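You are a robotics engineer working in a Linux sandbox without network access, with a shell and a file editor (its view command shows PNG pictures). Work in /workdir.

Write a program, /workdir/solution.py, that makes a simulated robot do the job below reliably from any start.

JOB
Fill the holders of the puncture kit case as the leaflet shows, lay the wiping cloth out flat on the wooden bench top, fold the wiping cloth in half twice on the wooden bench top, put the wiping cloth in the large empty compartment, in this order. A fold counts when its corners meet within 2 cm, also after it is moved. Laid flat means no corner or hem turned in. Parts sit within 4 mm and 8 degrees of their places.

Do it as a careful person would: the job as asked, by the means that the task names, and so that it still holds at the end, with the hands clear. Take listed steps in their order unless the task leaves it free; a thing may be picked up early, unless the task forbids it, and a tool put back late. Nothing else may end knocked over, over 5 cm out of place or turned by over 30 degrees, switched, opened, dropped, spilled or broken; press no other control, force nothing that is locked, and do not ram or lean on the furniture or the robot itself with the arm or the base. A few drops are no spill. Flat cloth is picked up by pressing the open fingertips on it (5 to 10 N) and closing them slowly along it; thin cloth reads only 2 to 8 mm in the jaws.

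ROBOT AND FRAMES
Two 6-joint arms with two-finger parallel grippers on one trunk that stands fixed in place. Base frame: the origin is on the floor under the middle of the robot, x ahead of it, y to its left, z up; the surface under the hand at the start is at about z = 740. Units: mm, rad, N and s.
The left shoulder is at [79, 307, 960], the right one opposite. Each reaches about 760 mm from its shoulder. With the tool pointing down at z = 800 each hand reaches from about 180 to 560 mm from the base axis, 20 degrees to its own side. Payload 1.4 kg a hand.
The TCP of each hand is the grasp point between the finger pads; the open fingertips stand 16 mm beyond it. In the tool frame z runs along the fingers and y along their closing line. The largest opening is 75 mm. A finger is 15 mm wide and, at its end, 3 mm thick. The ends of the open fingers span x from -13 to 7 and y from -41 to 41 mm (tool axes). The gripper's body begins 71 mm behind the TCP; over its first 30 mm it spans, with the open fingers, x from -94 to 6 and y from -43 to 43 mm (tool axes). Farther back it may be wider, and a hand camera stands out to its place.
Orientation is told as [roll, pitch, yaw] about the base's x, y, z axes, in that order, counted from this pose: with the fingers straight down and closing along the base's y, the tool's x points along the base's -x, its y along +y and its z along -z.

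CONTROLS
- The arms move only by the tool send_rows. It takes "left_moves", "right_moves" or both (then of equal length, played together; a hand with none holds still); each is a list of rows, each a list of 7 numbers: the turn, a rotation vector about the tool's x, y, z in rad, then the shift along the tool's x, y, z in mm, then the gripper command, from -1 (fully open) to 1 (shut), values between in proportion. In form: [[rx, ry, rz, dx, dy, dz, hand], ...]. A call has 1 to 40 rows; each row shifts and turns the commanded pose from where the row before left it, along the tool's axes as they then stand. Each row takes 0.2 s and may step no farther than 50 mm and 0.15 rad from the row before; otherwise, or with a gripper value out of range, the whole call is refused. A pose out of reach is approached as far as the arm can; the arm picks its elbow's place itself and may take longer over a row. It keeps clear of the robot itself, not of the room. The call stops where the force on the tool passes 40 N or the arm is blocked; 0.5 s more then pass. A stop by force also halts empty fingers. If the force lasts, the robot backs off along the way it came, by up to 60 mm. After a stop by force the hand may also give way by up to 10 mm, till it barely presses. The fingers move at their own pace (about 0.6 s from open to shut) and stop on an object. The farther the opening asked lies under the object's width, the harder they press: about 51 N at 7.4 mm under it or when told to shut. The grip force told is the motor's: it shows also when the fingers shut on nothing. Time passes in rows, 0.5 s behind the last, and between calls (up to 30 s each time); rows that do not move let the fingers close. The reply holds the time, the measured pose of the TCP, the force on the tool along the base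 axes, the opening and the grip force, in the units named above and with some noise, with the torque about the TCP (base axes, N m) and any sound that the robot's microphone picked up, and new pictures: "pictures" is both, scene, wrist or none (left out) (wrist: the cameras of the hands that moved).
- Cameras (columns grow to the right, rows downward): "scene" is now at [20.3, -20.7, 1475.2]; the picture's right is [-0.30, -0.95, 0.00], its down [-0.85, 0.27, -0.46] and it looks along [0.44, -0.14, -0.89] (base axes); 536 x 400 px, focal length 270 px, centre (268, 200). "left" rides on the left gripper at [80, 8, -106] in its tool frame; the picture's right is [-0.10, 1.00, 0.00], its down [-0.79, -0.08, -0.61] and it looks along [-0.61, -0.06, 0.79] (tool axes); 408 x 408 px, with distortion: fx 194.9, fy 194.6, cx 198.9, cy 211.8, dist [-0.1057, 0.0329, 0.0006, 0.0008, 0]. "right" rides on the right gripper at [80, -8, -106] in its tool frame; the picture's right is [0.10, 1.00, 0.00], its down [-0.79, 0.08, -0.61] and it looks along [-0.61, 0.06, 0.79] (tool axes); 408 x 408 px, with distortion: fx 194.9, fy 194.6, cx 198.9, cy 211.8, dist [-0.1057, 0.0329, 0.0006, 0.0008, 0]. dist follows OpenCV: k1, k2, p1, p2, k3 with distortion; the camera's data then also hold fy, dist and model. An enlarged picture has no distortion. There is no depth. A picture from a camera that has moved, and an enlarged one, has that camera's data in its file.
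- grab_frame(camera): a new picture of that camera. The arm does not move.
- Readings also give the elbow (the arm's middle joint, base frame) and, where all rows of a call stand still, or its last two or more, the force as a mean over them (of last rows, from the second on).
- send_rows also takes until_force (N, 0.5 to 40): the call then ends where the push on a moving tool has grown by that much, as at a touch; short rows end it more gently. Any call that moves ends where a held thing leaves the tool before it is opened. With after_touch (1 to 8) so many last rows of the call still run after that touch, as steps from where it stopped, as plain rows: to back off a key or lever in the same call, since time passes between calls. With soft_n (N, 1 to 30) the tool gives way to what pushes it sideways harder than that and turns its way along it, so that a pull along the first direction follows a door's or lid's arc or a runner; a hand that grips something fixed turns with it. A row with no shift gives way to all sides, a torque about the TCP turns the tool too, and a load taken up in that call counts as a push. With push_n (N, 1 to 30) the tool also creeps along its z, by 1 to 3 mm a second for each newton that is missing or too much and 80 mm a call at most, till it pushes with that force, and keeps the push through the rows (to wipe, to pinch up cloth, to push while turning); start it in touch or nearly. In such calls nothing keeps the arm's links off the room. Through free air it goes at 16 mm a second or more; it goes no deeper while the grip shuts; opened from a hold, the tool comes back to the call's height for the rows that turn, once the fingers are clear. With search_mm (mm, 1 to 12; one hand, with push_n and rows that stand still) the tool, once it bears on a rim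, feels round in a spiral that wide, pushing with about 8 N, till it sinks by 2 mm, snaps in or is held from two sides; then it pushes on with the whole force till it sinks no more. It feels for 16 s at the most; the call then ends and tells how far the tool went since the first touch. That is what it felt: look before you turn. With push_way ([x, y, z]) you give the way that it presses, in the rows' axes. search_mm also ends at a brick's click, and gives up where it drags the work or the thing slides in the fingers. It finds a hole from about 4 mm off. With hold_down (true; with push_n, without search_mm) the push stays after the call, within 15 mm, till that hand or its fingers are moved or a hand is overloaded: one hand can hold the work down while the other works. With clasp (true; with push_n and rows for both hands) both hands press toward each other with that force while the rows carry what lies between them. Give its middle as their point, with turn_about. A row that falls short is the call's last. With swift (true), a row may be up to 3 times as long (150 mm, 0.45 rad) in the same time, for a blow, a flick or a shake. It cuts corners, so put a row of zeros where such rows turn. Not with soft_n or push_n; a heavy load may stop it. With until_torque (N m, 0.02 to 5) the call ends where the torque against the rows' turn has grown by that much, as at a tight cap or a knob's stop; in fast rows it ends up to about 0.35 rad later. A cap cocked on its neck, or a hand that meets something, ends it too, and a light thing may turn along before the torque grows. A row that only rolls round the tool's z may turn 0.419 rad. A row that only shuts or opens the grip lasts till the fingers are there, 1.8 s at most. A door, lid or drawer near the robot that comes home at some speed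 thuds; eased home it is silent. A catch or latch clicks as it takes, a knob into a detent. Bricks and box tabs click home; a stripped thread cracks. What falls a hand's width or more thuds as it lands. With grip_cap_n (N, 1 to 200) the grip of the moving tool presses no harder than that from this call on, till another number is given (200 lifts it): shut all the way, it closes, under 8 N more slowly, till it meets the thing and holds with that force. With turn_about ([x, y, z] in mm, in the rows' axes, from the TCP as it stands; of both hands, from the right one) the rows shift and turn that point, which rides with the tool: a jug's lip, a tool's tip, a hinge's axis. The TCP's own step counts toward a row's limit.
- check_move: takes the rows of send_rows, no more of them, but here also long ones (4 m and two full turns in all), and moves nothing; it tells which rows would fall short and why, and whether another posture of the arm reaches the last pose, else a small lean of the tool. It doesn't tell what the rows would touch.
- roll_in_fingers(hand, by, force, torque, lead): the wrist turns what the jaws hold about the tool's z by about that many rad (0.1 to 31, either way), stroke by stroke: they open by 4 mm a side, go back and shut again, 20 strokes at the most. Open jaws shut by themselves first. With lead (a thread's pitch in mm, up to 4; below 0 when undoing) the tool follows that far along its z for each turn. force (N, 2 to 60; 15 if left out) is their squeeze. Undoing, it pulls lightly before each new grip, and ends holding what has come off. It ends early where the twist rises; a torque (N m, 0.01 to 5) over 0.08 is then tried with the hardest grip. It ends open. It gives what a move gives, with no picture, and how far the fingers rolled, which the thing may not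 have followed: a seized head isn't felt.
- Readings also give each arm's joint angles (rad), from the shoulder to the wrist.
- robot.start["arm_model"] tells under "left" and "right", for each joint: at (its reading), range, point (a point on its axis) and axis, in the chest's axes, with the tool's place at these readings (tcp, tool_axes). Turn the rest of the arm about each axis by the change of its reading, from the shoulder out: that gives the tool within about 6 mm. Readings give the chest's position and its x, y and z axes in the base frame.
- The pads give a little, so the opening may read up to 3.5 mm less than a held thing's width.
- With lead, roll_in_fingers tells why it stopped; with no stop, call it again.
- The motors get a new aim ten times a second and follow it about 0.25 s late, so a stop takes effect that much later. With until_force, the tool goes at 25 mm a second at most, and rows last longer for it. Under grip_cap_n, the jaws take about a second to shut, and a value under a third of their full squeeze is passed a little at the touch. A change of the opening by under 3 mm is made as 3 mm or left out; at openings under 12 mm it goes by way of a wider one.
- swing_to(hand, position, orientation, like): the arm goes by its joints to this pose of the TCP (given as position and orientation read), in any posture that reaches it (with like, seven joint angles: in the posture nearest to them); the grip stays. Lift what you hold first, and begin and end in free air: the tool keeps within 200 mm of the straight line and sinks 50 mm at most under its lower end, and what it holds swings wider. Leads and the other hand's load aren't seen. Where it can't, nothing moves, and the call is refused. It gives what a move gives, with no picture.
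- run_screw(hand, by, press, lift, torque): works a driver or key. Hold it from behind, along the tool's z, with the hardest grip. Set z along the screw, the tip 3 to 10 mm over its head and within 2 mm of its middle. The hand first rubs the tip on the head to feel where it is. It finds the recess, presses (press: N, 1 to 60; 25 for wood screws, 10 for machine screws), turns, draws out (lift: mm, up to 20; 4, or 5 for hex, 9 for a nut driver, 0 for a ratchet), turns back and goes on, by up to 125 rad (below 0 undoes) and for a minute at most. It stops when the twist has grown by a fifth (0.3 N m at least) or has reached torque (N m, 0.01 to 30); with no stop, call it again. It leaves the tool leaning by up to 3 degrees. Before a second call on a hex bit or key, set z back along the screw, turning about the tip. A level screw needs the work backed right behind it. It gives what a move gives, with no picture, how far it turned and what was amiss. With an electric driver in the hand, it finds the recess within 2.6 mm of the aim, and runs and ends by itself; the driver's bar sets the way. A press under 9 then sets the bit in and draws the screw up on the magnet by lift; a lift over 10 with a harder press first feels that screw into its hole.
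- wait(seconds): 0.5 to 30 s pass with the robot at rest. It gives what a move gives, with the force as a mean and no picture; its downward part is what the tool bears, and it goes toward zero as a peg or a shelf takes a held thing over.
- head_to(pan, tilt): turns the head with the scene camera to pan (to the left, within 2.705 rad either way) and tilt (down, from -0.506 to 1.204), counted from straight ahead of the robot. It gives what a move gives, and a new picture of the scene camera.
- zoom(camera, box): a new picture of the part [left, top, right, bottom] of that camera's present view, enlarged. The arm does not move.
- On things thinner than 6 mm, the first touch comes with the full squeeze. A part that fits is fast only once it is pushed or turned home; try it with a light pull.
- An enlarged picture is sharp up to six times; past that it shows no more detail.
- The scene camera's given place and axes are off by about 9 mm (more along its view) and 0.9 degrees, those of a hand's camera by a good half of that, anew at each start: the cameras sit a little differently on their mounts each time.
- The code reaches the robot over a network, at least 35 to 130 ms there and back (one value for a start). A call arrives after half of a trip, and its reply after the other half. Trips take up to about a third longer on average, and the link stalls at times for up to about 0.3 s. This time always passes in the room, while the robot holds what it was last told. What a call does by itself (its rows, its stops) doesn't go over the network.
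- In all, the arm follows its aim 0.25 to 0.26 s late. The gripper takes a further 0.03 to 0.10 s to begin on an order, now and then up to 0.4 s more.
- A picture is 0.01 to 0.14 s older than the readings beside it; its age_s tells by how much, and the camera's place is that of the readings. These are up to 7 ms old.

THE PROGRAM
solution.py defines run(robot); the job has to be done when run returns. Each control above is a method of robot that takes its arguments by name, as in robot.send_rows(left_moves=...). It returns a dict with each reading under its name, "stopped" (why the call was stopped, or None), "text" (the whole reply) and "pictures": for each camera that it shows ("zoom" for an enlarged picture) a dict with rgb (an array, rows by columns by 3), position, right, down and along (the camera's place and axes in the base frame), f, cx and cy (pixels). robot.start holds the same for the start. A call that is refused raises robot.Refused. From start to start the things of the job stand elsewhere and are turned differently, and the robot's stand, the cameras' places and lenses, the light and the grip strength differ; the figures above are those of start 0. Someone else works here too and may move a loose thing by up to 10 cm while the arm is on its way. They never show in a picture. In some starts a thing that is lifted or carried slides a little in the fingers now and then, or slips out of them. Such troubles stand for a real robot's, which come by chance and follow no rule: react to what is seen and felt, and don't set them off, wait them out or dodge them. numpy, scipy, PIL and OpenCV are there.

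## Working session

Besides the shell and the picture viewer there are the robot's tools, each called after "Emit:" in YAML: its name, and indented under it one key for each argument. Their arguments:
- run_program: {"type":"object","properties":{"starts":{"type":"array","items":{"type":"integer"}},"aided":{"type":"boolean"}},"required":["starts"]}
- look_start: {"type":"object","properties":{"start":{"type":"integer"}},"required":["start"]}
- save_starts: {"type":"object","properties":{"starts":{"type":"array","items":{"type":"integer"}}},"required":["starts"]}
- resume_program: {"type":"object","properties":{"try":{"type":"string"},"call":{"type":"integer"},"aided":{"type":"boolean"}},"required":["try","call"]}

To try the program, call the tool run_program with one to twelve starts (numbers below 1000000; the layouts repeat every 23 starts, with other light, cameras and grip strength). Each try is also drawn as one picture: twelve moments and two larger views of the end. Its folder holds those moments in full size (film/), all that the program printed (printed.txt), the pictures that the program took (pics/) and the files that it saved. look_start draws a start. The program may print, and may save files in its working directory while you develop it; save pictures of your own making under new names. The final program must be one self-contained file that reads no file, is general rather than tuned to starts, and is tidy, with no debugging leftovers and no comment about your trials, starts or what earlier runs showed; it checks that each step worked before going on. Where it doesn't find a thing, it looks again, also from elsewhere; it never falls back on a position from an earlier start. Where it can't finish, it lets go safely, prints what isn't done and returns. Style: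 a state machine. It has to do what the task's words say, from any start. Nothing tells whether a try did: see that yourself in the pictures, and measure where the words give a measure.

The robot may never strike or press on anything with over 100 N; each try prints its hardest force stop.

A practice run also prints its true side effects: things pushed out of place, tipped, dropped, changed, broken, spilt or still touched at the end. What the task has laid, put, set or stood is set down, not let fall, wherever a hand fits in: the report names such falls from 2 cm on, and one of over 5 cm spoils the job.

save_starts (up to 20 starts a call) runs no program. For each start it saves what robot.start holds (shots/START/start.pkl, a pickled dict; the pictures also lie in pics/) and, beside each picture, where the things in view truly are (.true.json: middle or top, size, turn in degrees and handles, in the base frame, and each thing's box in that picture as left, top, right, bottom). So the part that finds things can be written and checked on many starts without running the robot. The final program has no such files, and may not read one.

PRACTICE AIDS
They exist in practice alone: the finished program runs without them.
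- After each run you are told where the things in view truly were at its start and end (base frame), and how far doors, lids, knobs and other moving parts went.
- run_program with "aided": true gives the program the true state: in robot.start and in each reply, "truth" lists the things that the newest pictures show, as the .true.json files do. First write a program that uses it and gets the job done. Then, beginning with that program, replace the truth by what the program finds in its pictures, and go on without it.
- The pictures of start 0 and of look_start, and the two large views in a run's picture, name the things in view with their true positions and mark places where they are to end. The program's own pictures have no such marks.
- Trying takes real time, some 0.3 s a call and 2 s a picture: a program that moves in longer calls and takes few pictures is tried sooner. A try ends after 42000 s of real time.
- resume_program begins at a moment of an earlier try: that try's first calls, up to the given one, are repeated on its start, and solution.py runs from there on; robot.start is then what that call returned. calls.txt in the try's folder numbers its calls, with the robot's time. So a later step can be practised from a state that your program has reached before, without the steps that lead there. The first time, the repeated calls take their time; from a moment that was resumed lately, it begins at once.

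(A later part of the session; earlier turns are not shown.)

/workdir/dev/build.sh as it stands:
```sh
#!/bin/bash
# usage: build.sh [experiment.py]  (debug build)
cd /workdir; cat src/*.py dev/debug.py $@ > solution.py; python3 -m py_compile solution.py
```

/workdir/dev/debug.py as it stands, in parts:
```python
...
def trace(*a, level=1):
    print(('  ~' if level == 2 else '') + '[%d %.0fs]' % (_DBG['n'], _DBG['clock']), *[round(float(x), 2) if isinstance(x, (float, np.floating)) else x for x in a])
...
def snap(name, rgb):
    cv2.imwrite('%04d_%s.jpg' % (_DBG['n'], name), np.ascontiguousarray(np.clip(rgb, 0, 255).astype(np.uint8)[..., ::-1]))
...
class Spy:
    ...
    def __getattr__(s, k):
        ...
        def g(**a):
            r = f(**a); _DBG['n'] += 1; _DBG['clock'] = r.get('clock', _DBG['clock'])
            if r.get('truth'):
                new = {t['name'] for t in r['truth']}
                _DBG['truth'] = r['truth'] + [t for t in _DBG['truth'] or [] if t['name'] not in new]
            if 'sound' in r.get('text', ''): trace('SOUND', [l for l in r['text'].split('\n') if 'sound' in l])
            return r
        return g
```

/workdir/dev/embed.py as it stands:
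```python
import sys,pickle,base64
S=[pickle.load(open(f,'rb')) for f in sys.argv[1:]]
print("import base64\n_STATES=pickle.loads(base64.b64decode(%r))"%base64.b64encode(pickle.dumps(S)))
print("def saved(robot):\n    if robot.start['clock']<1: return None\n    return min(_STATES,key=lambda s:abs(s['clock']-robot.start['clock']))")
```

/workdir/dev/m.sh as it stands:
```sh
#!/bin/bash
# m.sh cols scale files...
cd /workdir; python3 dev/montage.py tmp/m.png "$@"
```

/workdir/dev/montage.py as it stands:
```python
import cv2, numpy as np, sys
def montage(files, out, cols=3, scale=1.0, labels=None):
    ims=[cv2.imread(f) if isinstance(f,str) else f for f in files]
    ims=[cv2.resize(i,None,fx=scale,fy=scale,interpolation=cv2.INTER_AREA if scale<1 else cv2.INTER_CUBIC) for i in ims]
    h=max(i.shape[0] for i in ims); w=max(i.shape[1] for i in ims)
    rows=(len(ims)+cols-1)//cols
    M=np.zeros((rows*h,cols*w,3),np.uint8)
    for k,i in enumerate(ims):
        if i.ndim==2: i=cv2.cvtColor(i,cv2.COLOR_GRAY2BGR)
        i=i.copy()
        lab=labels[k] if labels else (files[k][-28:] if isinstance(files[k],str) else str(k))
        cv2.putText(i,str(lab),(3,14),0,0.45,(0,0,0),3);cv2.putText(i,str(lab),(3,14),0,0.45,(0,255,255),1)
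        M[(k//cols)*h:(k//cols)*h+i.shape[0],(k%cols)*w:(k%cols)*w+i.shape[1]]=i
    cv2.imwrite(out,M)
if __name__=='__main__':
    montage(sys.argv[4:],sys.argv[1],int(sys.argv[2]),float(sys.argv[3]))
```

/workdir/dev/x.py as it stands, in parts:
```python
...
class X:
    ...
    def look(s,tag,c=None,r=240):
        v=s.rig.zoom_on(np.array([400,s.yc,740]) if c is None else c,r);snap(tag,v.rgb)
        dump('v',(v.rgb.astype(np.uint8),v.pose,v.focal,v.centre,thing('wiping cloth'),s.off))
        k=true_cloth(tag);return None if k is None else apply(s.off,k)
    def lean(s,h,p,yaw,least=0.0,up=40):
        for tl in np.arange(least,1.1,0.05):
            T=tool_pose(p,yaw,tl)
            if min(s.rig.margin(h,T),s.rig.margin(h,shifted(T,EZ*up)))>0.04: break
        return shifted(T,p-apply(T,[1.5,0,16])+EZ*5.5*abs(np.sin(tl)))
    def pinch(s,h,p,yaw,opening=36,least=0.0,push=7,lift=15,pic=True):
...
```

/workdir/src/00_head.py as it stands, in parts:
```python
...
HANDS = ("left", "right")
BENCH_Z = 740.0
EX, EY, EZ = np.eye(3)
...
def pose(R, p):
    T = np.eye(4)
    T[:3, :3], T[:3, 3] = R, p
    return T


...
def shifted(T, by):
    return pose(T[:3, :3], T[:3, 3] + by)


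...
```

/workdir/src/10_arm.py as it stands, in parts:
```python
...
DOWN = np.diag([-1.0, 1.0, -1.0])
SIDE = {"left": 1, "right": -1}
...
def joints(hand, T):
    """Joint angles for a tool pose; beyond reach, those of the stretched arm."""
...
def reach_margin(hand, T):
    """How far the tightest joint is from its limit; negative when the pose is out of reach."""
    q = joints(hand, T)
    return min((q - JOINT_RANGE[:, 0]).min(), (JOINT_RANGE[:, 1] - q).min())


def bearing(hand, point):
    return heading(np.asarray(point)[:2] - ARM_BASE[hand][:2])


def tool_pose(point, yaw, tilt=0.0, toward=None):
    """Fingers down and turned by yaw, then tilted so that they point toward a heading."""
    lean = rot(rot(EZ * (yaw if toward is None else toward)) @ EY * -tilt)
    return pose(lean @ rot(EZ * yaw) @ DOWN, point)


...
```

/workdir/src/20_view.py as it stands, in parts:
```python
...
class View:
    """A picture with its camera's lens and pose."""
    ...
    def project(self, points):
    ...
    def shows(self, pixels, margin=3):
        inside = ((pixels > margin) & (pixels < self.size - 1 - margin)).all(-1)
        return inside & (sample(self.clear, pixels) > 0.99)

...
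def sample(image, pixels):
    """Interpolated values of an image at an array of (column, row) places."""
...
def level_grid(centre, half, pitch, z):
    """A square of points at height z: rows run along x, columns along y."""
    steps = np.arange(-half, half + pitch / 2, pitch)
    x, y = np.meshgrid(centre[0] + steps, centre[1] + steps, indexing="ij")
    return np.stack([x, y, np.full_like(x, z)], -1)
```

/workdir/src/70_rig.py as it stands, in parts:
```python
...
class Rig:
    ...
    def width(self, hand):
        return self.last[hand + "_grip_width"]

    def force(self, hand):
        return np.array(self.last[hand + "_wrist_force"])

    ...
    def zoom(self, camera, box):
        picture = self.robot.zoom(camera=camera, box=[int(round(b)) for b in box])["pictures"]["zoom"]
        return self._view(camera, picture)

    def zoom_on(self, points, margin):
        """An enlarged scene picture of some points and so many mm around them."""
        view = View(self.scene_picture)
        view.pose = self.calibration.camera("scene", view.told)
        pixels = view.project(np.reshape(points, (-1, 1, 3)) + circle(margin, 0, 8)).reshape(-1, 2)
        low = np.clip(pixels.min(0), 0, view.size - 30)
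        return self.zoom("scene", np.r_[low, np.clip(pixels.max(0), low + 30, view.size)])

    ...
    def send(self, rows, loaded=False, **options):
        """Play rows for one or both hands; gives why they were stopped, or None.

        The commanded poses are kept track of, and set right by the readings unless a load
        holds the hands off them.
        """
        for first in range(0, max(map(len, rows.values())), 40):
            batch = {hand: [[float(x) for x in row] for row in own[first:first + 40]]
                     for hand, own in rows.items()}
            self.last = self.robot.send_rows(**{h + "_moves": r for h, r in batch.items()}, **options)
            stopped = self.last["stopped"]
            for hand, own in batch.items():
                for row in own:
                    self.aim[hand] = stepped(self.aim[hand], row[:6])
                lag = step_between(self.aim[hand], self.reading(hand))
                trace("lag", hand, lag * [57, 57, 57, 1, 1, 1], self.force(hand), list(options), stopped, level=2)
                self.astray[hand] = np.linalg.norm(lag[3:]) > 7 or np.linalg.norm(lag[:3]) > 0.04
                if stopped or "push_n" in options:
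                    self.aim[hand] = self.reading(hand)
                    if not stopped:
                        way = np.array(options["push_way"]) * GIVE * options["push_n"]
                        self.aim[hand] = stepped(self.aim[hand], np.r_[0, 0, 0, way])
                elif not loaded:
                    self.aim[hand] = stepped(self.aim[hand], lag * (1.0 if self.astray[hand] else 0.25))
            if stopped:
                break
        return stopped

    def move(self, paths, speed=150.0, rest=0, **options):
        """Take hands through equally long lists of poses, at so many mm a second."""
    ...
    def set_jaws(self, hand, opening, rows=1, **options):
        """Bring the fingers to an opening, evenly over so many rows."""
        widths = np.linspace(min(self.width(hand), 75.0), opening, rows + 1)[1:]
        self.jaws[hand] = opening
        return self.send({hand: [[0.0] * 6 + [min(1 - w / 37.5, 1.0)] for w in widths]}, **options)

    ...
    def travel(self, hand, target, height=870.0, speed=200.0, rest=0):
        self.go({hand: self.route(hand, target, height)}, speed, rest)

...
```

Emit:
run_program:
  starts: [1,4,7]
  aided: true

```text
start 1: the program ran to its end; ended at 140 s after 85 calls; force stops 0; side effects: none; picture: runs/010_start1/film.png
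truly, at the start (base frame, mm): puncture kit case middle [389.0, -122.0, 751.0], turned 118.0 degrees; tyre lever middle [337.0, 268.0, 755.0], turned -74.0 degrees; tyre lever middle [330.0, 153.0, 755.0], turned -90.0 degrees; gas cartridge middle [330.0, 197.0, 760.0], turned -90.0 degrees; gas cartridge middle [330.0, 107.0, 760.0], turned -90.0 degrees; patch tin middle [200.0, 114.0, 760.0], turned -90.0 degrees; spoke key middle [200.0, 184.0, 757.0], turned -90.0 degrees; glue bottle middle [225.0, 242.0, 775.0], turned -52.0 degrees; wiping cloth middle [610.0, 237.0, 761.0], its own corners [[646.0, 266.0, 741.0], [678.0, 196.0, 741.0], [530.0, 184.0, 741.0], [574.0, 355.0, 741.0]], 32% lying open; wooden bench top top [540.0, -250.0, 740.0], turned -90.0 degrees; large empty compartment top [304.0, -167.0, 744.0], turned 118.0 degrees; puncture parts board middle [270.0, 175.0, 746.0], turned -90.0 degrees
truly, at the end (base frame, mm): puncture kit case middle [409.0, -513.0, 751.0], turned 119.0 degrees; tyre lever middle [337.0, 268.0, 755.0], turned -74.0 degrees; tyre lever middle [330.0, 153.0, 755.0], turned -90.0 degrees; gas cartridge middle [330.0, 197.0, 760.0], turned -90.0 degrees; gas cartridge middle [330.0, 107.0, 760.0], turned -90.0 degrees; patch tin middle [200.0, 114.0, 760.0], turned -90.0 degrees; spoke key middle [200.0, 184.0, 757.0], turned -90.0 degrees; glue bottle middle [225.0, 242.0, 775.0], turned -52.0 degrees; wiping cloth middle [233.0, -194.0, 751.0], its own corners [[342.0, -82.0, 748.0], [310.0, -173.0, 754.0], [157.0, -312.0, 741.0], [166.0, -82.0, 742.0]], 49% lying open; wooden bench top top [540.0, -250.0, 740.0], turned -90.0 degrees; large empty compartment top [325.0, -559.0, 744.0], turned 119.0 degrees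; puncture parts board middle [270.0, 175.0, 746.0], turned -90.0 degrees

start 4: the program crashed; ended at 59 s after 43 calls; force stops 0; side effects: none; picture: runs/010_start4/film.png
truly, at the start (base frame, mm): puncture kit case middle [402.0, 99.0, 751.0], turned -89.0 degrees; tyre lever middle [377.0, 389.0, 755.0], turned -91.0 degrees; tyre lever middle [375.0, 299.0, 755.0], turned -91.0 degrees; gas cartridge middle [295.0, 396.0, 760.0], turned 173.0 degrees; gas cartridge middle [374.0, 252.0, 760.0], turned -91.0 degrees; patch tin middle [244.0, 263.0, 760.0], turned -91.0 degrees; spoke key middle [245.0, 333.0, 757.0], turned -91.0 degrees; glue bottle middle [247.0, 392.0, 775.0], turned -91.0 degrees; wiping cloth middle [573.0, 433.0, 753.0], its own corners [[617.0, 457.0, 744.0], [635.0, 392.0, 741.0], [452.0, 383.0, 741.0], [500.0, 545.0, 722.0]], 32% lying open; wooden bench top top [590.0, -100.0, 740.0], turned -90.0 degrees; large empty compartment top [498.0, 101.0, 744.0], turned -89.0 degrees; puncture parts board middle [315.0, 322.0, 746.0], turned -91.0 degrees
truly, at the end (base frame, mm): puncture kit case middle [405.0, -142.0, 751.0], turned -88.0 degrees; tyre lever middle [377.0, 389.0, 755.0], turned -91.0 degrees; tyre lever middle [375.0, 299.0, 755.0], turned -91.0 degrees; gas cartridge middle [295.0, 396.0, 760.0], turned 173.0 degrees; gas cartridge middle [374.0, 252.0, 760.0], turned -91.0 degrees; patch tin middle [244.0, 263.0, 760.0], turned -91.0 degrees; spoke key middle [245.0, 333.0, 757.0], turned -91.0 degrees; glue bottle middle [247.0, 392.0, 775.0], turned -91.0 degrees; wiping cloth middle [573.0, 433.0, 753.0], its own corners [[617.0, 457.0, 744.0], [635.0, 392.0, 741.0], [452.0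, 383.0, 741.0], [500.0, 545.0, 722.0]], 32% lying open; wooden bench top top [590.0, -100.0, 740.0], turned -90.0 degrees; large empty compartment top [501.0, -139.0, 744.0], turned -88.0 degrees; puncture parts board middle [315.0, 322.0, 746.0], turned -91.0 degrees; teal club shirt middle [699.0, -602.0, 775.0], its own corners (two of the hem, then the upper outer ends) [[758.0, -577.0, 741.0], [708.0, -624.0, 741.0], [593.0, -591.0, 741.0], [674.0, -562.0, 741.0]], the middle of its top edge [683.0, -580.0, 817.0], 17% lying open
                                                                                                                                                                                                                                                                                                                                                                                                                                                                                                                                                                                                                                                                                                                                                                                                                                                                                                                                                                                                                                                                                                                                                                                                                                                                                                                                                                                                                                                                                                                                                                                                                                                                                           
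Traceback (most recent call last):
  File "solution.py", line 882, in run
    try: main(robot)
         ~~~~^^^^^^^
  File "solution.py", line 885, in main
    x=X(robot);x.setup();rig=x.rig
               ~~~~~~~^^
  File "solution.py", line 861, in setup
    rig.go({h:[shifted(T,d)]},80,loaded=True);trace('wall',rig.width(h),rig.force(h));rig.set_jaws(h,14);rig.park(h)
    ~~~~~~^^^^^^^^^^^^^^^^^^^^^^^^^^^^^^^^^^^
  File "solution.py", line 701, in go
    raise Setback(f"a move was stopped: {stopped}")
<run_path>.Setback: a move was stopped: stopped in row 21 (right hand): the held thing left the tool; the commanded pose is now the measured one

start 7: the program ran to its end; ended at 136 s after 88 calls; force stops 0; side effects: none; picture: runs/010_start7/film.png
truly, at the start (base frame, mm): puncture kit case middle [450.0, -86.0, 751.0], turned -94.0 degrees; tyre lever middle [369.0, 239.0, 755.0], turned -90.0 degrees; tyre lever middle [370.0, 149.0, 755.0], turned -90.0 degrees; gas cartridge middle [370.0, 193.0, 760.0], turned -90.0 degrees; gas cartridge middle [370.0, 103.0, 760.0], turned -90.0 degrees; patch tin middle [240.0, 110.0, 760.0], turned -90.0 degrees; spoke key middle [240.0, 180.0, 757.0], turned -90.0 degrees; glue bottle middle [265.0, 233.0, 775.0], turned 167.0 degrees; wiping cloth middle [622.0, 235.0, 752.0], its own corners [[654.0, 244.0, 743.0], [671.0, 186.0, 741.0], [503.0, 199.0, 743.0], [598.0, 364.0, 742.0]], 33% lying open; wooden bench top top [590.0, -250.0, 740.0], turned -90.0 degrees; large empty compartment top [546.0, -92.0, 744.0], turned -94.0 degrees; puncture parts board middle [310.0, 171.0, 746.0], turned -90.0 degrees
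truly, at the end (base frame, mm): puncture kit case middle [452.0, -502.0, 751.0], turned -94.0 degrees; tyre lever middle [369.0, 239.0, 755.0], turned -90.0 degrees; tyre lever middle [370.0, 149.0, 755.0], turned -90.0 degrees; gas cartridge middle [370.0, 193.0, 760.0], turned -90.0 degrees; gas cartridge middle [370.0, 103.0, 760.0], turned -90.0 degrees; patch tin middle [240.0, 110.0, 760.0], turned -90.0 degrees; spoke key middle [240.0, 180.0, 757.0], turned -90.0 degrees; glue bottle middle [265.0, 233.0, 775.0], turned 167.0 degrees; wiping cloth middle [408.0, -12.0, 750.0], its own corners [[481.0, 20.0, 758.0], [476.0, -66.0, 741.0], [411.0, -23.0, 741.0], [240.0, 6.0, 751.0]], 43% lying open; wooden bench top top [590.0, -250.0, 740.0], turned -90.0 degrees; large empty compartment top [548.0, -508.0, 744.0], turned -94.0 degrees; puncture parts board middle [310.0, 171.0, 746.0], turned -90.0 degrees
```

```bash
cd /workdir && for s in 1 4 7; do echo == $s; grep -v '~\|sight\|mount\|find_case' runs/010_start$s/printed.txt | cut -c1-170; done;  dev/m.sh 6 0.55 $(for s in 1 4 7; do ls runs/010_start$s/*.jpg | grep -v heap ; done)
```

```text
== 1
[42 50s] wall 2.7
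[43 55s] wall 2.7 [-2.7  4.5  2. ]
[49 61s] slid [  -0.   -438.75   -0.  ] [  18.85 -390.33    0.  ] 0.68
[50 61s] TRUE cloth heap [[646, 266, 741], [678, 196, 741], [530, 184, 741], [574, 355, 741]] 0.32 807.0 
[53 71s] pinch left None 1.7 [ 2.76 -3.76 -4.71] [0.3 0.6 9.6]
[55 73s]  lifted 1.7
[61 87s] TRUE cloth released [[541, -67, 746], [570, -120, 741], [449, -258, 741], [396, -52, 741]] 0.41 780.0 
[64 105s] pinch left None 4.8 [ 3.04 -3.77 -1.98] [-1.2  1.   9.4]
[66 108s]  lifted 1.9
[71 122s] pinch right None 3.8 [ 3.43  2.18 -1.33] [-1.2 -0.4  8.9]
[73 124s]  lifted 3.6
[75 127s] go None 1.9 4.0 [ 0.8 -5.3 -0.8] [-1.5  4.9 -3.2]
[77 128s] TRUE cloth hang [[422, -114, 809], [473, -224, 907], [352, -213, 1013], [388, -18, 1011]] 0.22 1056.0 
[78 132s] go None 1.9 4.4 [  0.9 -11.1   0.4] [ 2.9 11.9  0.4]
[79 132s] TRUE cloth laid [[367, -74, 748], [325, -162, 751], [164, -205, 836], [181, -4, 847]] 0.41 869.0 
[85 140s] TRUE cloth flat [[342, -82, 748], [310, -173, 754], [157, -312, 741], [166, -82, 742]] 0.49 786.0 
                                                                                                                                                                          
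== 4
[42 54s] wall 2.3
                                                                                                                                                                          
Traceback (most recent call last):
  File "solution.py", line 882, in run
    try: main(robot)
  File "solution.py", line 885, in main
    x=X(robot);x.setup();rig=x.rig
  File "solution.py", line 861, in setup
    rig.go({h:[shifted(T,d)]},80,loaded=True);trace('wall',rig.width(h),rig.force(h));rig.set_jaws(h,14);rig.park(h)
  File "solution.py", line 701, in go
    raise Setback(f"a move was stopped: {stopped}")
<run_path>.Setback: a move was stopped: stopped in row 21 (right hand): the held thing left the tool; the commanded pose is now the measured one
== 7
[43 51s] wall 2.8
[44 57s] wall 2.8 [-2.5  3.4 -0.7]
[49 62s] slid [  -0.   -425.75   -0.  ] [   1.28 -416.8     0.  ] -0.04
[50 62s] TRUE cloth heap [[654, 244, 743], [671, 186, 741], [503, 199, 743], [598, 364, 742]] 0.33 782.0 
[53 72s] pinch left None 0.0 [ 3.15 -0.94 -2.24] [-6.3  3.1  6.7]
[55 74s]  lifted 0.0
[62 88s] TRUE cloth released [[654, 244, 743], [672, 186, 741], [498, 196, 743], [598, 364, 742]] 0.34 783.0 
[66 102s] pinch left None 2.4 [10.45 -2.72 -6.27] [-0.9 -0.7  9.1]
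[68 104s]  lifted 2.3
[74 111s] pinch right None 35.8 [ -19.2  -184.19  133.36] [-0.9 -0.9 -0.1]
[76 113s]  lifted 0.0
[78 120s] go None 2.3 0.0 [-4.1  2.4 -2.4] [-6.4  0.2 -3.8]
[80 122s] TRUE cloth hang [[568, 7, 821], [490, -64, 741], [496, -30, 779], [526, -2, 1019]] 0.17 1042.0 
[81 127s] go None 2.3 0.0 [ 1.8 -1.3  2.2] [ 2.2 -0.6 -0.6]
[82 127s] TRUE cloth laid [[482, 20, 758], [476, -66, 741], [410, -23, 741], [247, 8, 748]] 0.43 778.0 
[88 136s] TRUE cloth flat [[481, 20, 758], [476, -66, 741], [411, -23, 741], [240, 6, 751]] 0.43 778.0 
                                                                                                                                                                          ls: cannot access 'runs/010_start4/*.jpg': No such file or directory
```

View /workdir/tmp/m.png

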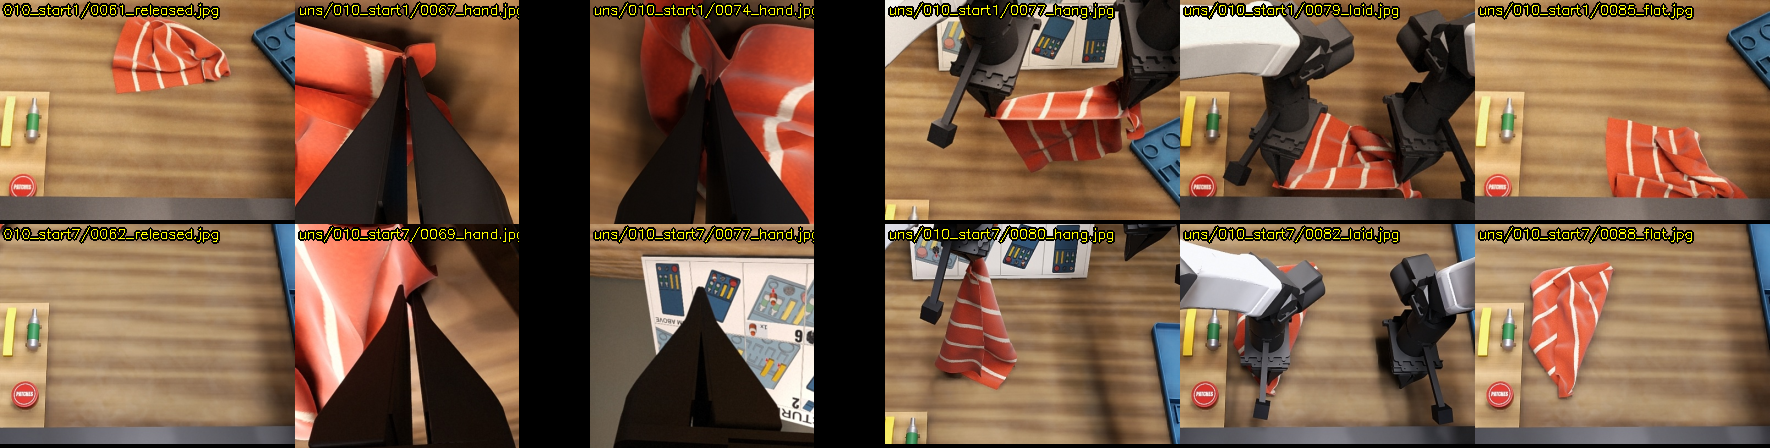

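```bash
cd /workdir && grep -E '^\s*~\[(43|53|64|75|78) ' runs/010_start1/printed.txt; sed -n '75,76p' runs/010_start1/calls.txt | cut -c1-600;  grep -E '~\[(39|40|41|42|43) ' runs/010_start4/printed.txt; grep -E '~\[(51|52|53) ' runs/010_start7/printed.txt; python3 - <<'E'
exec(open('/workdir/src/00_head.py').read());exec(open('/workdir/src/10_arm.py').read())
np.set_printoptions(precision=2,suppress=True)
for h in HANDS:
  for xx,z in ((400,850),(400,1030),(540,1030)):
    p=np.array([xx,-115+SIDE[h]*122,z])
    for tl in np.arange(0,1.1,.05):
        T=tool_pose(p,.5*bearing(h,p),tl)
        if reach_margin(h,T)>.04:break
    print(h,xx,z,tl,joints(h,T))
E
```

```text
  ~[43 55s] lag right [ -2.95  -2.06  -0.52 -24.37  32.81  -4.86] [-2.7  4.5  2. ] [] None
  ~[53 71s] lag left [ 0.69 -1.11 -0.24 -3.19 -3.33 10.68] [0.3 0.6 9.6] ['push_n', 'push_way'] None
  ~[64 105s] lag left [ 1.03  0.08  0.15 -0.54 -4.21  8.69] [-1.2  1.   9.4] ['push_n', 'push_way'] None
  ~[75 127s] lag left [  6.43  21.82   2.59 103.83 -66.57 -67.9 ] [ 0.8 -5.3 -0.8] [] None
  ~[75 127s] lag right [ -5.9   12.96  -0.79 117.69  40.35 -52.3 ] [-1.5  4.9 -3.2] [] None
  ~[78 132s] lag left [   9.02   17.14   22.94   60.7   -20.8  -108.64] [  0.9 -11.1   0.4] [] None
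  ~[78 132s] lag right [-11.01  11.15  -3.23  57.99  30.71 -96.8 ] [ 2.9 11.9  0.4] [] None
75 126.9 s send_rows
76 128.4 s wait
  ~[39 48s] lag right [ 0.16 -0.65  0.32 -2.82 -0.36 -1.63] [0.4 1.  1.1] [] None
  ~[40 52s] lag right [-0.31 -0.27  0.14 -0.91  0.95 -4.99] [-0.3 -0.8  0.7] [] None
  ~[41 53s] lag right [-0.32 -0.28  0.14  0.35  0.65 -4.51] [ 0.2 -0.6  1.2] [] None
  ~[42 54s] lag right [-0.01 -0.09  0.11  0.68  0.77 -2.48] [-0.8 -1.9  1.5] [] None
  ~[43 59s] lag right [ -1.96  -0.37   0.06  -3.   182.02  -2.43] [-0.7  0.6  0.9] [] stopped in row 21 (right hand): the held thing left the tool; the commanded pose is now the measured one
  ~[51 66s] lag left [-0.55  0.13 -0.01 -0.92 -0.09  2.75] [ 4.1 -1.1 -2. ] [] None
  ~[52 67s] lag left [-0.38  0.7   0.05  0.08 -0.48  2.49] [-0.2  0.   0.2] [] None
  ~[53 72s] lag left [-0.06 -0.78  0.04 -3.68 -0.24  7.54] [-6.3  3.1  6.7] ['push_n', 'push_way'] None
left 400 850 0.0 [-0.68  0.98 -0.67  1.26  0.   -0.32]
left 400 1030 0.35000000000000003 [-0.72  0.65 -0.82  1.41  0.12 -0.35]
left 540 1030 0.7000000000000001 [-0.59  0.85 -1.06  1.1   0.2  -0.24]
right 400 850 0.0 [0.17 0.54 0.09 0.94 0.   0.08]
right 400 1030 0.15000000000000002 [ 0.18  0.35 -0.37  1.45 -0.01  0.09]
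right 540 1030 0.45 [ 0.14  0.69 -0.87  1.3  -0.03  0.06]
```

```bash
cd /workdir && cat > dev/e3.py <<'E'
def main(robot):
    x=X(robot,saved(robot));rig=x.rig;rig.jaws={h:0 for h in HANDS}
    def both(xx,z,half):
        return {h:x.lean(h,np.array([xx,x.yc+SIDE[h]*half,z]),0.5*bearing(h,[xx,x.yc+SIDE[h]*half])*(xx>350),0.0,0) for h in HANDS}
    def go(pts,speed):
        P=[both(*q) for q in pts];trace('go',rig.move({h:[q[h] for q in P] for h in HANDS},speed,loaded=True),rig.width('left'),rig.width('right'),rig.force('left'),rig.force('right'))
    w=122
    go([(400,850,110),(400,1030,w),(540,1030,w)],120)
    print(rig.last['text'][:900]);print(list(rig.last))
E
python3 dev/embed.py runs/010_start1/*_s1.pkl > tmp/st.py; dev/build.sh dev/x.py tmp/st.py dev/e3.py
```

```text
(no output)
```

Emit:
resume_program:
  try: "010_start1"
  call: 74
  aided: true

```text
start 1: the program ran to its end; ended at 128 s after 5 calls; force stops 0; side effects: wiping cloth is still touched; picture: runs/011_start1/film.png
truly, at the start (base frame, mm): puncture kit case middle [389.0, -122.0, 751.0], turned 118.0 degrees; tyre lever middle [337.0, 268.0, 755.0], turned -74.0 degrees; tyre lever middle [330.0, 153.0, 755.0], turned -90.0 degrees; gas cartridge middle [330.0, 197.0, 760.0], turned -90.0 degrees; gas cartridge middle [330.0, 107.0, 760.0], turned -90.0 degrees; patch tin middle [200.0, 114.0, 760.0], turned -90.0 degrees; spoke key middle [200.0, 184.0, 757.0], turned -90.0 degrees; glue bottle middle [225.0, 242.0, 775.0], turned -52.0 degrees; wiping cloth middle [610.0, 237.0, 761.0], its own corners [[646.0, 266.0, 741.0], [678.0, 196.0, 741.0], [530.0, 184.0, 741.0], [574.0, 355.0, 741.0]], 32% lying open; wooden bench top top [540.0,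 -250.0, 740.0], turned -90.0 degrees; large empty compartment top [304.0, -167.0, 744.0], turned 118.0 degrees; puncture parts board middle [270.0, 175.0, 746.0], turned -90.0 degrees
truly, at the end (base frame, mm): puncture kit case middle [409.0, -513.0, 751.0], turned 119.0 degrees; tyre lever middle [337.0, 268.0, 755.0], turned -74.0 degrees; tyre lever middle [330.0, 153.0, 755.0], turned -90.0 degrees; gas cartridge middle [330.0, 197.0, 760.0], turned -90.0 degrees; gas cartridge middle [330.0, 107.0, 760.0], turned -90.0 degrees; patch tin middle [200.0, 114.0, 760.0], turned -90.0 degrees; spoke key middle [200.0, 184.0, 757.0], turned -90.0 degrees; glue bottle middle [225.0, 242.0, 775.0], turned -52.0 degrees; wiping cloth middle [418.0, -163.0, 971.0], its own corners [[422.0, -119.0, 807.0], [475.0, -226.0, 908.0], [352.0, -212.0, 1013.0], [388.0, -18.0, 1007.0]], 22% lying open; wooden bench top top [540.0, -250.0, 740.0], turned -90.0 degrees; large empty compartment top [325.0, -559.0, 744.0], turned 119.0 degrees; puncture parts board middle [270.0, 175.0, 746.0], turned -90.0 degrees
```

```bash
cd /workdir && ls runs | tail -2; cut -c1-700 runs/011*/printed.txt
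```

```text
010_start7
011_start1
  ~[66 128s] lag left [  6.47  22.45   2.66 106.59 -66.49 -64.86] [ 4.  -7.6  2.6] [] None
  ~[66 128s] lag right [ -5.93  13.25  -0.9  116.82  41.23 -51.46] [-2.9  3.9 -3.9] [] None
[66 128s] go None 1.9 3.8 [ 4.  -7.6  2.6] [-2.9  3.9 -3.9]
clock: 128.1
left_position: [384.8, -29.4, 1034.4]
left_orientation: [-0.098, -0.347, -0.307]
left_wrist_force: [4.0, -7.6, 2.6]
left_torque: [-0.06, 0.05, 0.01]
left_grip_width: 1.9
left_grip_force: 49.9
left_joint angles: [0.775, 0.705, 0.0, 0.639, 1.443, 1.635, 0.44]
left_elbow: [197.1, 165.9, 1161.0]
left hand out of reach, approached as far as the arm can: row 13 (row 13: joint 4 at its end (1 is at the shoulder); short by 19.0 mm and 0.017 rad)
right_position: [390.8, -215.8, 1044.2]
right_orientation: [0.037, -0.15, 0.173]
right_wrist_force: [-2.9, 3.9, -3.9]
right_torque: [0.06, -0.05, 0.01]
right_grip_width: 3.8
right_grip_force: 10.7
right_joint angles: [0.229, 0.344, 0.0, 1.147, 1.499, 1.543, 0.054]
right_elbow: [166.1, -274.9, 1209.0]
left joints allow a turn about the tool's z of: [2.618, -1.571]
right joints allow a turn about the tool's z of: [2.094, -2.094]
chest position
['stopped', 'text', 'clock', 'left_position', 'left_orientation', 'left_wrist_force', 'left_torque', 'left_grip_width', 'left_grip_force', 'left_joint angles', 'left_elbow', 'left hand out of reach, approached as far as the arm can', 'right_position', 'right_orientation', 'right_wrist_force', 'right_torque', 'right_grip_width', 'right_grip_force', 'right_joint angles', 'right_elbow', "left joints allow a turn about the tool's z of", "right joints allow a turn about the tool's z of", 'chest position', 'chest axes', 'head pan, tilt', 'truth', 'pictures']
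                                                                                                                                                                                                                                                                                                                                                                                                                                                                                                                                                                                                                                                                                                                            
```

```bash
cd /workdir && python3 - <<'E'
import pickle
d=pickle.load(open('shots/1/start.pkl','rb'))
m=d['arm_model']['left']
print({k:v for k,v in m.items() if k!='joints'} if isinstance(m,dict) else None)
for j in m['joints']: print(j)
exec(open('/workdir/src/00_head.py').read());exec(open('/workdir/src/10_arm.py').read())
np.set_printoptions(precision=3,suppress=True)
T=pose(Rotation.from_euler('xyz',[-0.098, -0.347, -0.307]).as_matrix()@DOWN,[384.8, -29.4, 1034.4])
print(joints('left',T))
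E
```

```text
{'at': [0.32917, 0.30439, 0.0, 1.54636, 1.28788, 1.57568, 0.32952], 'range': [[-2.58309, 3.01942], [-1.53589, 2.05949], [0.0, 0.0], [0.03491, 3.05433], [-1.53589, 1.53589], [0.03491, 3.10669], [-2.05949, 2.05949]], 'point': [[60.0, 300.0, -40.9], [78.9, 293.5, 0.0], [78.9, 293.5, 0.0], [153.8, 267.9, 251.9], [392.3, 186.4, 241.8], [429.9, 173.6, 167.9], [392.7, 186.5, 132.5]], 'axis': [[0.0, 0.0, -1.0], [0.3233, 0.9463, 0.0], [0.0, 0.0, 0.0], [0.3233, 0.9463, 0.0], [0.3233, 0.9463, 0.0], [0.9463, -0.3233, 0.0028], [-0.0042, -0.0036, 1.0]], 'slides': [False, False, False, False, False, False, False], 'tcp': [349.2, 187.0, 1.3], 'tool_axes': [[-1.0, -0.0002, -0.0042], [-0.0002, 1.0, 0.0036], [0.0042, 0.0036, -1.0]]}Traceback (most recent call last):
  File "<stdin>", line 5, in <module>
KeyError: 'joints'
```

```bash
cd /workdir && python3 - <<'E'
s=open('src/70_rig.py').read()
s=s.replace('''            stopped = self.last["stopped"]
''','''            stopped = self.last["stopped"] or next(
                (f"{key}: {why}" for key, why in self.last.items() if "out of reach" in key), None)
''')
open('src/70_rig.py','w').write(s)
s=open('dev/debug.py').read()
s=s.replace("""            if 'sound' in r.get('text', ''): trace('SOUND', [l for l in r['text'].split('\\n') if 'sound' in l])
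""","""            odd = {q: str(v)[:200] for q, v in r.items() if not (q.startswith(('left_', 'right_', 'chest', 'head pan')) or 'joints allow' in q or q in ('text', 'clock', 'truth', 'pictures', 'arm_model') or v is None)}
            if odd and k != 'check_move': trace('NOTE', k, odd)
""")
open('dev/debug.py','w').write(s)
E
cat > dev/lib.py <<'E'
import glob,sys,pickle,json
sys.path.insert(0,'/workdir/dev')
from montage import montage
for _f in sorted(glob.glob('/workdir/src/*.py'))+['/workdir/dev/debug.py']: exec(compile(open(_f).read(),_f,'exec'))
def loadview(f):
    rgb,P,fo,ce,*rest=pickle.load(open(f,'rb'))
    v=View(dict(rgb=rgb,f=fo[0],fy=fo[1],cx=ce[0]+.5,cy=ce[1]+.5,right=P[:3,0],down=P[:3,1],along=P[:3,2],position=P[:3,3]))
    return v,rest
def truths(s):
    T={}
    for f in sorted(glob.glob(f'/workdir/shots/{s}/pics/*.true.json')):
        d=json.load(open(f)); d=d if isinstance(d,list) else d.get('things',d)
        for t in d: T[(t['name'],tuple(t.get('centre',[0])))]=t
    return list(T.values())
def bgr(a): return np.ascontiguousarray(np.clip(a,0,255).astype(np.uint8)[...,::-1])
E
cat > tmp/a.py <<'E'
exec(open('dev/lib.py').read())
for s in range(23):
    d=pickle.load(open(f'shots/{s}/start.pkl','rb'));v=View(d['pictures']['scene'])
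    c=[t for t in truths(s) if t['name']=='wiping cloth'][0]['centre']
    def f(px):
        px=px.reshape(-1,3)+1;return np.c_[np.log(px[:,0]/px[:,1]),np.log(px[:,1]/px[:,2]),px[:,0],(px[:,1]-px[:,2])/(px[:,0]-px[:,2]+1e-3)]
    a=f(sample(v.rgb,v.project(level_grid(c,30,3,755))));a=a[a[:,0]>np.percentile(a[:,0],40)]
    w=f(sample(v.rgb,v.project(level_grid([c[0]+30,c[1]-130],25,3,740))))
    print(s,np.median(a,0),np.median(w,0),w.std(0))
E
python3 tmp/a.py
```

```text
0 [  0.64   0.33 228.94   0.23] [  0.24   0.37 225.35   0.53] [ 0.01  0.02 10.85  0.01]
1 [  0.51   0.21 134.65   0.21] [  0.22   0.37 206.85   0.56] [0.01 0.03 9.32 0.01]
2 [ 0.17  0.09 57.27  0.24] [  0.06   0.03 107.94   0.3 ] [ 0.02  0.01 24.84  0.07]
3 [ 0.04 -0.01 86.48 -0.25] [  0.19   0.33 186.05   0.57] [0.02 0.02 9.98 0.02]
4 [ 0.46  0.1  81.85  0.14] [  0.31   0.38 152.95   0.47] [ 0.03  0.02 10.89  0.02]
5 [  0.76   0.36 201.86   0.22] [ 0.07  0.05 34.22  0.46] [  0.06   0.11  22.58 110.96]
6 [  0.73   0.41 227.07   0.24] [  0.15   0.36 191.02   0.64] [0.02 0.03 9.41 0.02]
7 [ 0.  -0.1 36.4  1. ] [  0.09   0.06 106.13   0.56] [ 0.1   0.18 41.64  2.59]
8 [ 0.13  0.03 59.27  0.16] [  0.28   0.4  168.94   0.51] [ 0.02  0.04 10.49  0.02]
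9 [ 0.02 -0.03 47.57  2.16] [ 0.02 -0.01 59.48 -0.04] [  0.05   0.09  20.61 311.35]
10 [ 0.19  0.1  29.38  0.31] [ 0.07  0.05 98.94  0.44] [ 0.06  0.1  30.26  0.09]
11 [ 0.12  0.08 71.95  0.35] [  0.19   0.34 212.1    0.57] [ 0.05  0.11 31.85  0.05]
12 [ 0.04 -0.05 52.97  1.72] [  0.21   0.31 204.01   0.53] [ 0.02  0.05 26.35  0.02]
13 [ 0.43  0.18 15.3   0.24] [  0.21   0.38 220.02   0.58] [ 0.06  0.15 69.66  0.39]
14 [  0.82   0.38 158.31   0.18] [  0.24   0.4  166.86   0.54] [ 0.03  0.03 10.59  0.02]
15 [  0.58   0.26 241.31   0.22] [  0.18   0.29 212.55   0.56] [ 0.01  0.02 12.14  0.01]
16 [ 0.06 -0.03 93.68 -1.  ] [  0.23   0.33 186.81   0.52] [ 0.02  0.03 10.2   0.02]
17 [ 0.04 -0.06 53.82  1.44] [  0.19   0.35 194.06   0.57] [ 0.02  0.02 10.58  0.02]
18 [ 0.1   0.01 32.95  0.32] [ 0.03 -0.01 30.39  0.58] [ 0.18  0.36 55.32 10.6 ]
19 [ 0.09  0.06 43.36  0.32] [  0.24   0.4  183.53   0.55] [0.02 0.02 9.79 0.02]
20 [ 0.22  0.11 58.65  0.19] [ 0.08  0.03 89.45  0.28] [ 0.03  0.03 33.33  0.14]
21 [  0.67   0.28 190.71   0.22] [-0.03 -0.07 37.6   0.68] [0.02 0.02 5.62 0.21]
22 [  0.11   0.1  112.67   0.41] [  0.2   0.4 216.8   0.6] [ 0.02  0.04 12.76  0.01]
```

```bash
cd /workdir && cat > src/50_cloth.py <<'E'


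# ----------------------------------------------------------------------------- the cloth

def disc(radius):
    return cv2.getStructuringElement(cv2.MORPH_ELLIPSE, (2 * radius + 1, 2 * radius + 1))


class ClothMap:
    """The cloth as seen from above, on a grid of millimetres."""

    def __init__(self, view, centre, half=300):
        self.view = view
        self.grid = level_grid(centre, half, 1.0, BENCH_Z + 1)
        pixels = view.project(self.grid)
        self.seen = view.shows(pixels)
        self.rgb = sample(view.smooth, pixels)
        logs = np.log(self.rgb + 4)
        self.redness, warmth = logs[..., 0] - logs[..., 1], logs[..., 1] - logs[..., 2]
        red = ((self.redness > 0.3) & (self.redness > 0.2 + 0.65 * warmth) & self.seen).astype(np.uint8)
        red = cv2.morphologyEx(red, cv2.MORPH_OPEN, disc(1))
        labels, count = ndimage.label(cv2.morphologyEx(red, cv2.MORPH_CLOSE, disc(9)))
        self.mask = ndimage.binary_fill_holes(labels == np.bincount(labels.ravel(), minlength=2)[1:].argmax() + 1)
        self.area = self.mask.sum()
        self.points = self.grid[self.mask]
E
cat > dev/e3.py <<'E'
def main(robot):
    x=X(robot,saved(robot));rig=x.rig;h='left'
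    trials=[('L',330,36,24,7,0),('N',-110,50,38,7,0),('L',400,36,42,7,0),('N',-180,24,30,7,0),('L',460,60,40,7,0),('N',-250,36,24,10,0.3),('L',350,36,16,10,0.3),('N',-140,36,30,5,0.3)]
    for side,at,op,d,push,tl in trials:
        v=rig.zoom_on([400,-170,740],200);m=ClothMap(v,[400,-170]);snap('top',m.rgb[::-1,::-1][110:-110,110:-110])
        P=m.points
        if side=='L': e=np.array([at,P[abs(P[:,0]-at)<2,1].max(),741]);inw=-EY;yaw=0
        else: e=np.array([P[abs(P[:,1]-at)<2,0].min(),at,741]);inw=EX;yaw=-np.pi/2+.13
        trace('TRIAL',side,at,op,d,push,tl)
        T=x.pinch(h,e+inw*(d-op/2),yaw,op,tl,push,25)
        rig.go({h:[shifted(T,EZ*4-inw*(op/2))]},60);rig.set_jaws(h,op);rig.go({h:[shifted(T,EZ*50-inw*op*.7)]},60)
        rig.travel(h,tool_pose([330,200,900],-0.2,0.2),820)
    v=rig.zoom_on([400,-170,740],200);m=ClothMap(v,[400,-170]);snap('top',m.rgb[::-1,::-1][110:-110,110:-110])
E
python3 dev/embed.py runs/009_start7/*_s2.pkl > tmp/st.py; dev/build.sh dev/x.py tmp/st.py dev/e3.py
cat > dev/p.sh <<'E'
#!/bin/bash
cd /workdir; for d in "$@"; do echo "== $d"; grep -v '~\|sight\|mount\|find_case\|^ *$' $d/printed.txt | cut -c1-${W:-170}; done
E
chmod +x dev/p.sh
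```

```text
(no output)
```

Emit:
resume_program:
  try: "009_start7"
  call: 82
  aided: true

```text
start 7: the program ran to its end; ended at 290 s after 97 calls; force stops 0; side effects: none; picture: runs/012_start7/film.png
truly, at the start (base frame, mm): puncture kit case middle [450.0, -86.0, 751.0], turned -94.0 degrees; tyre lever middle [369.0, 239.0, 755.0], turned -90.0 degrees; tyre lever middle [370.0, 149.0, 755.0], turned -90.0 degrees; gas cartridge middle [370.0, 193.0, 760.0], turned -90.0 degrees; gas cartridge middle [370.0, 103.0, 760.0], turned -90.0 degrees; patch tin middle [240.0, 110.0, 760.0], turned -90.0 degrees; spoke key middle [240.0, 180.0, 757.0], turned -90.0 degrees; glue bottle middle [265.0, 233.0, 775.0], turned 167.0 degrees; wiping cloth middle [622.0, 235.0, 752.0], its own corners [[654.0, 244.0, 743.0], [671.0, 186.0, 741.0], [503.0, 199.0, 743.0], [598.0, 364.0, 742.0]], 33% lying open; wooden bench top top [590.0, -250.0, 740.0], turned -90.0 degrees; large empty compartment top [546.0, -92.0, 744.0], turned -94.0 degrees; puncture parts board middle [310.0, 171.0, 746.0], turned -90.0 degrees
truly, at the end (base frame, mm): puncture kit case middle [436.0, -430.0, 751.0], turned -96.0 degrees; tyre lever middle [369.0, 239.0, 755.0], turned -90.0 degrees; tyre lever middle [370.0, 149.0, 755.0], turned -90.0 degrees; gas cartridge middle [370.0, 193.0, 760.0], turned -90.0 degrees; gas cartridge middle [370.0, 103.0, 760.0], turned -90.0 degrees; patch tin middle [240.0, 110.0, 760.0], turned -90.0 degrees; spoke key middle [240.0, 180.0, 757.0], turned -90.0 degrees; glue bottle middle [265.0, 233.0, 775.0], turned 167.0 degrees; wiping cloth middle [359.0, -99.0, 744.0], its own corners [[221.0, 20.0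, 745.0], [254.0, -229.0, 747.0], [388.0, -210.0, 746.0], [462.0, 37.0, 761.0]], 77% lying open; wooden bench top top [590.0, -250.0, 740.0], turned -90.0 degrees; large empty compartment top [532.0, -439.0, 744.0], turned -96.0 degrees; puncture parts board middle [310.0, 171.0, 746.0], turned -90.0 degrees
```

```bash
cd /workdir && dev/p.sh runs/012*; dev/m.sh 6 0.7 runs/012*/*.jpg
```

```text
== runs/012_start7
[2 136s] NOTE grab_frame {'taken': ''}
[3 136s] NOTE grab_frame {'taken': ''}
[4 136s] NOTE grab_frame {'taken': ''}
[87 136s] NOTE zoom {'3.70 times; it has an f, cx and cy of its own': ''}
[87 136s] TRIAL L 330 36 24 7 0
[90 144s] NOTE send_rows {'stopped': 'stopped in row 12 (left hand): the held thing left the tool; the commanded pose is now the measured one', 'stopped in row 12 (left h
[90 144s] pinch left stopped in row 12 (left hand): the held thing left the tool; the commanded pose is now the measured one 4.8 [-4.82 -3.62  0.25] [-2.9  1.7  1. ]
[91 145s]  lifted 1.9
[92 145s] NOTE zoom {'2.83 times; it has an f, cx and cy of its own': ''}
[97 151s] NOTE zoom {'3.70 times; it has an f, cx and cy of its own': ''}
[97 151s] TRIAL N -110 50 38 7 0
[100 164s] pinch left None 2.8 [ 4.64  0.62 -0.79] [-4.1  6.   8.6]
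[102 166s]  lifted 2.6
[103 166s] NOTE zoom {'2.83 times; it has an f, cx and cy of its own': ''}
[108 174s] NOTE zoom {'3.70 times; it has an f, cx and cy of its own': ''}
[108 174s] TRIAL L 400 36 42 7 0
[112 187s] pinch left None 6.4 [-1.68  0.13 -2.37] [0.2 0.8 9. ]
[114 190s]  lifted 6.1
[115 190s] NOTE zoom {'2.83 times; it has an f, cx and cy of its own': ''}
[120 196s] NOTE zoom {'3.70 times; it has an f, cx and cy of its own': ''}
[120 196s] TRIAL N -180 24 30 7 0
[123 204s] pinch left None 0.0 [ 0.84 -4.1   0.79] [ 1.9 -3.6  6.4]
[125 206s]  lifted 0.0
[126 206s] NOTE zoom {'2.83 times; it has an f, cx and cy of its own': ''}
[131 213s] NOTE zoom {'3.70 times; it has an f, cx and cy of its own': ''}
[131 213s] TRIAL L 460 60 40 7 0
[135 223s] pinch left None 2.6 [ 0.93 -7.38 -4.12] [-1.3  0.4  8.5]
[137 225s]  lifted 2.4
[138 225s] NOTE zoom {'2.83 times; it has an f, cx and cy of its own': ''}
[143 231s] NOTE zoom {'3.70 times; it has an f, cx and cy of its own': ''}
[143 231s] TRIAL N -250 36 24 10 0.3
[147 242s] pinch left None 1.3 [ 13.28 -27.03  -3.07] [0.  1.5 7.3]
[149 245s]  lifted 1.2
[150 245s] NOTE zoom {'2.83 times; it has an f, cx and cy of its own': ''}
[155 252s] NOTE zoom {'3.70 times; it has an f, cx and cy of its own': ''}
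[155 252s] TRIAL L 350 36 16 10 0.3
[158 259s] pinch left None 1.7 [  9.74 -15.17  -1.68] [-0.8 -0.3 11.2]
[160 261s]  lifted 1.6
[161 261s] NOTE zoom {'2.83 times; it has an f, cx and cy of its own': ''}
[166 267s] NOTE zoom {'3.70 times; it has an f, cx and cy of its own': ''}
[166 267s] TRIAL N -140 36 30 5 0.3
[169 280s] pinch left None 2.5 [ 5.3  -6.44 -0.09] [-1.1  1.9  8. ]
[171 282s]  lifted 2.5
[172 282s] NOTE zoom {'2.83 times; it has an f, cx and cy of its own': ''}
[179 290s] NOTE zoom {'3.70 times; it has an f, cx and cy of its own': ''}
```

View /workdir/tmp/m.png

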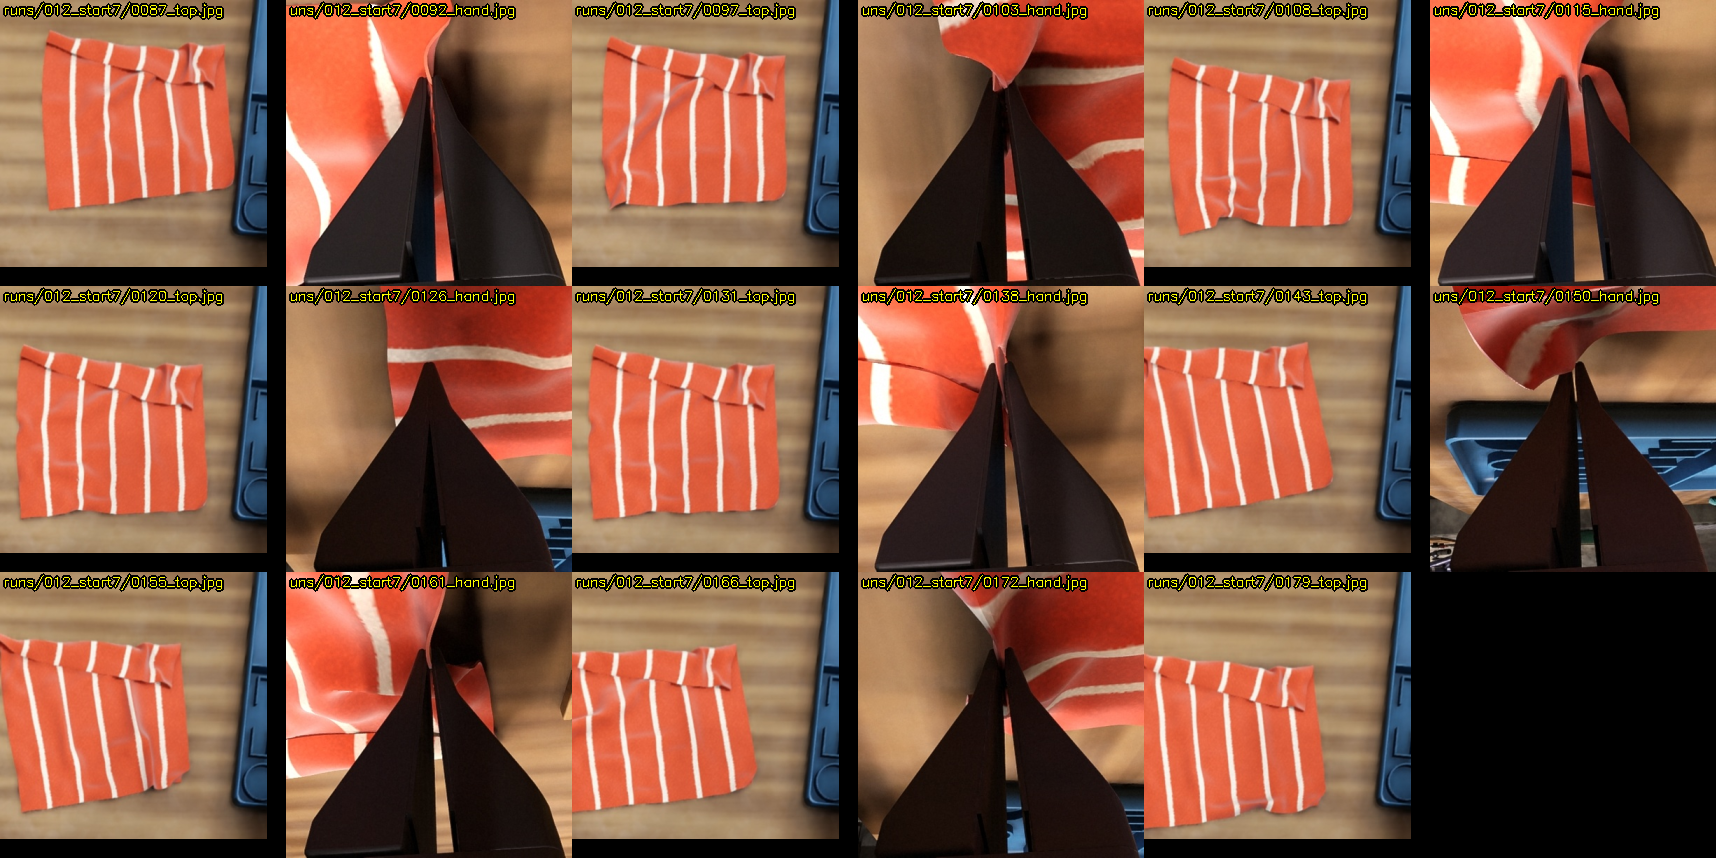

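```bash
cd /workdir && sed -i "s/if odd and k != 'check_move': trace('NOTE', k, odd)/if odd and k not in ('check_move', 'zoom', 'grab_frame', 'head_to'): trace('NOTE', k, odd.get('stopped', odd))/" dev/debug.py && cat > dev/e3.py <<'E'
def main(robot):
    x=X(robot,saved(robot));rig=x.rig;h='right'
    k=x.look('a');snap('z',rig.zoom_on(k[1],50).rgb)
    for yaw,d in ((1.2,[-10,-30,40]),(0,[-20,0,40]),(-1.2,[0,30,40])):
        rig.jaws[h]=75;rig.travel(h,tool_pose(k[1]+d,yaw,0.4),820);v=rig.look(h);p=v.project(k[1])
        snap('h',rig.zoom(h,[p[0]-55,p[1]-55,p[0]+55,p[1]+55]).rgb)
    T=x.pinch(h,k[1]+[25,25,0],0.8,40,0,6,60)
    snap('z',rig.zoom_on(k[1],90).rgb);x.look('b')
E
dev/build.sh dev/x.py tmp/st.py dev/e3.py
```

```text
(no output)
```

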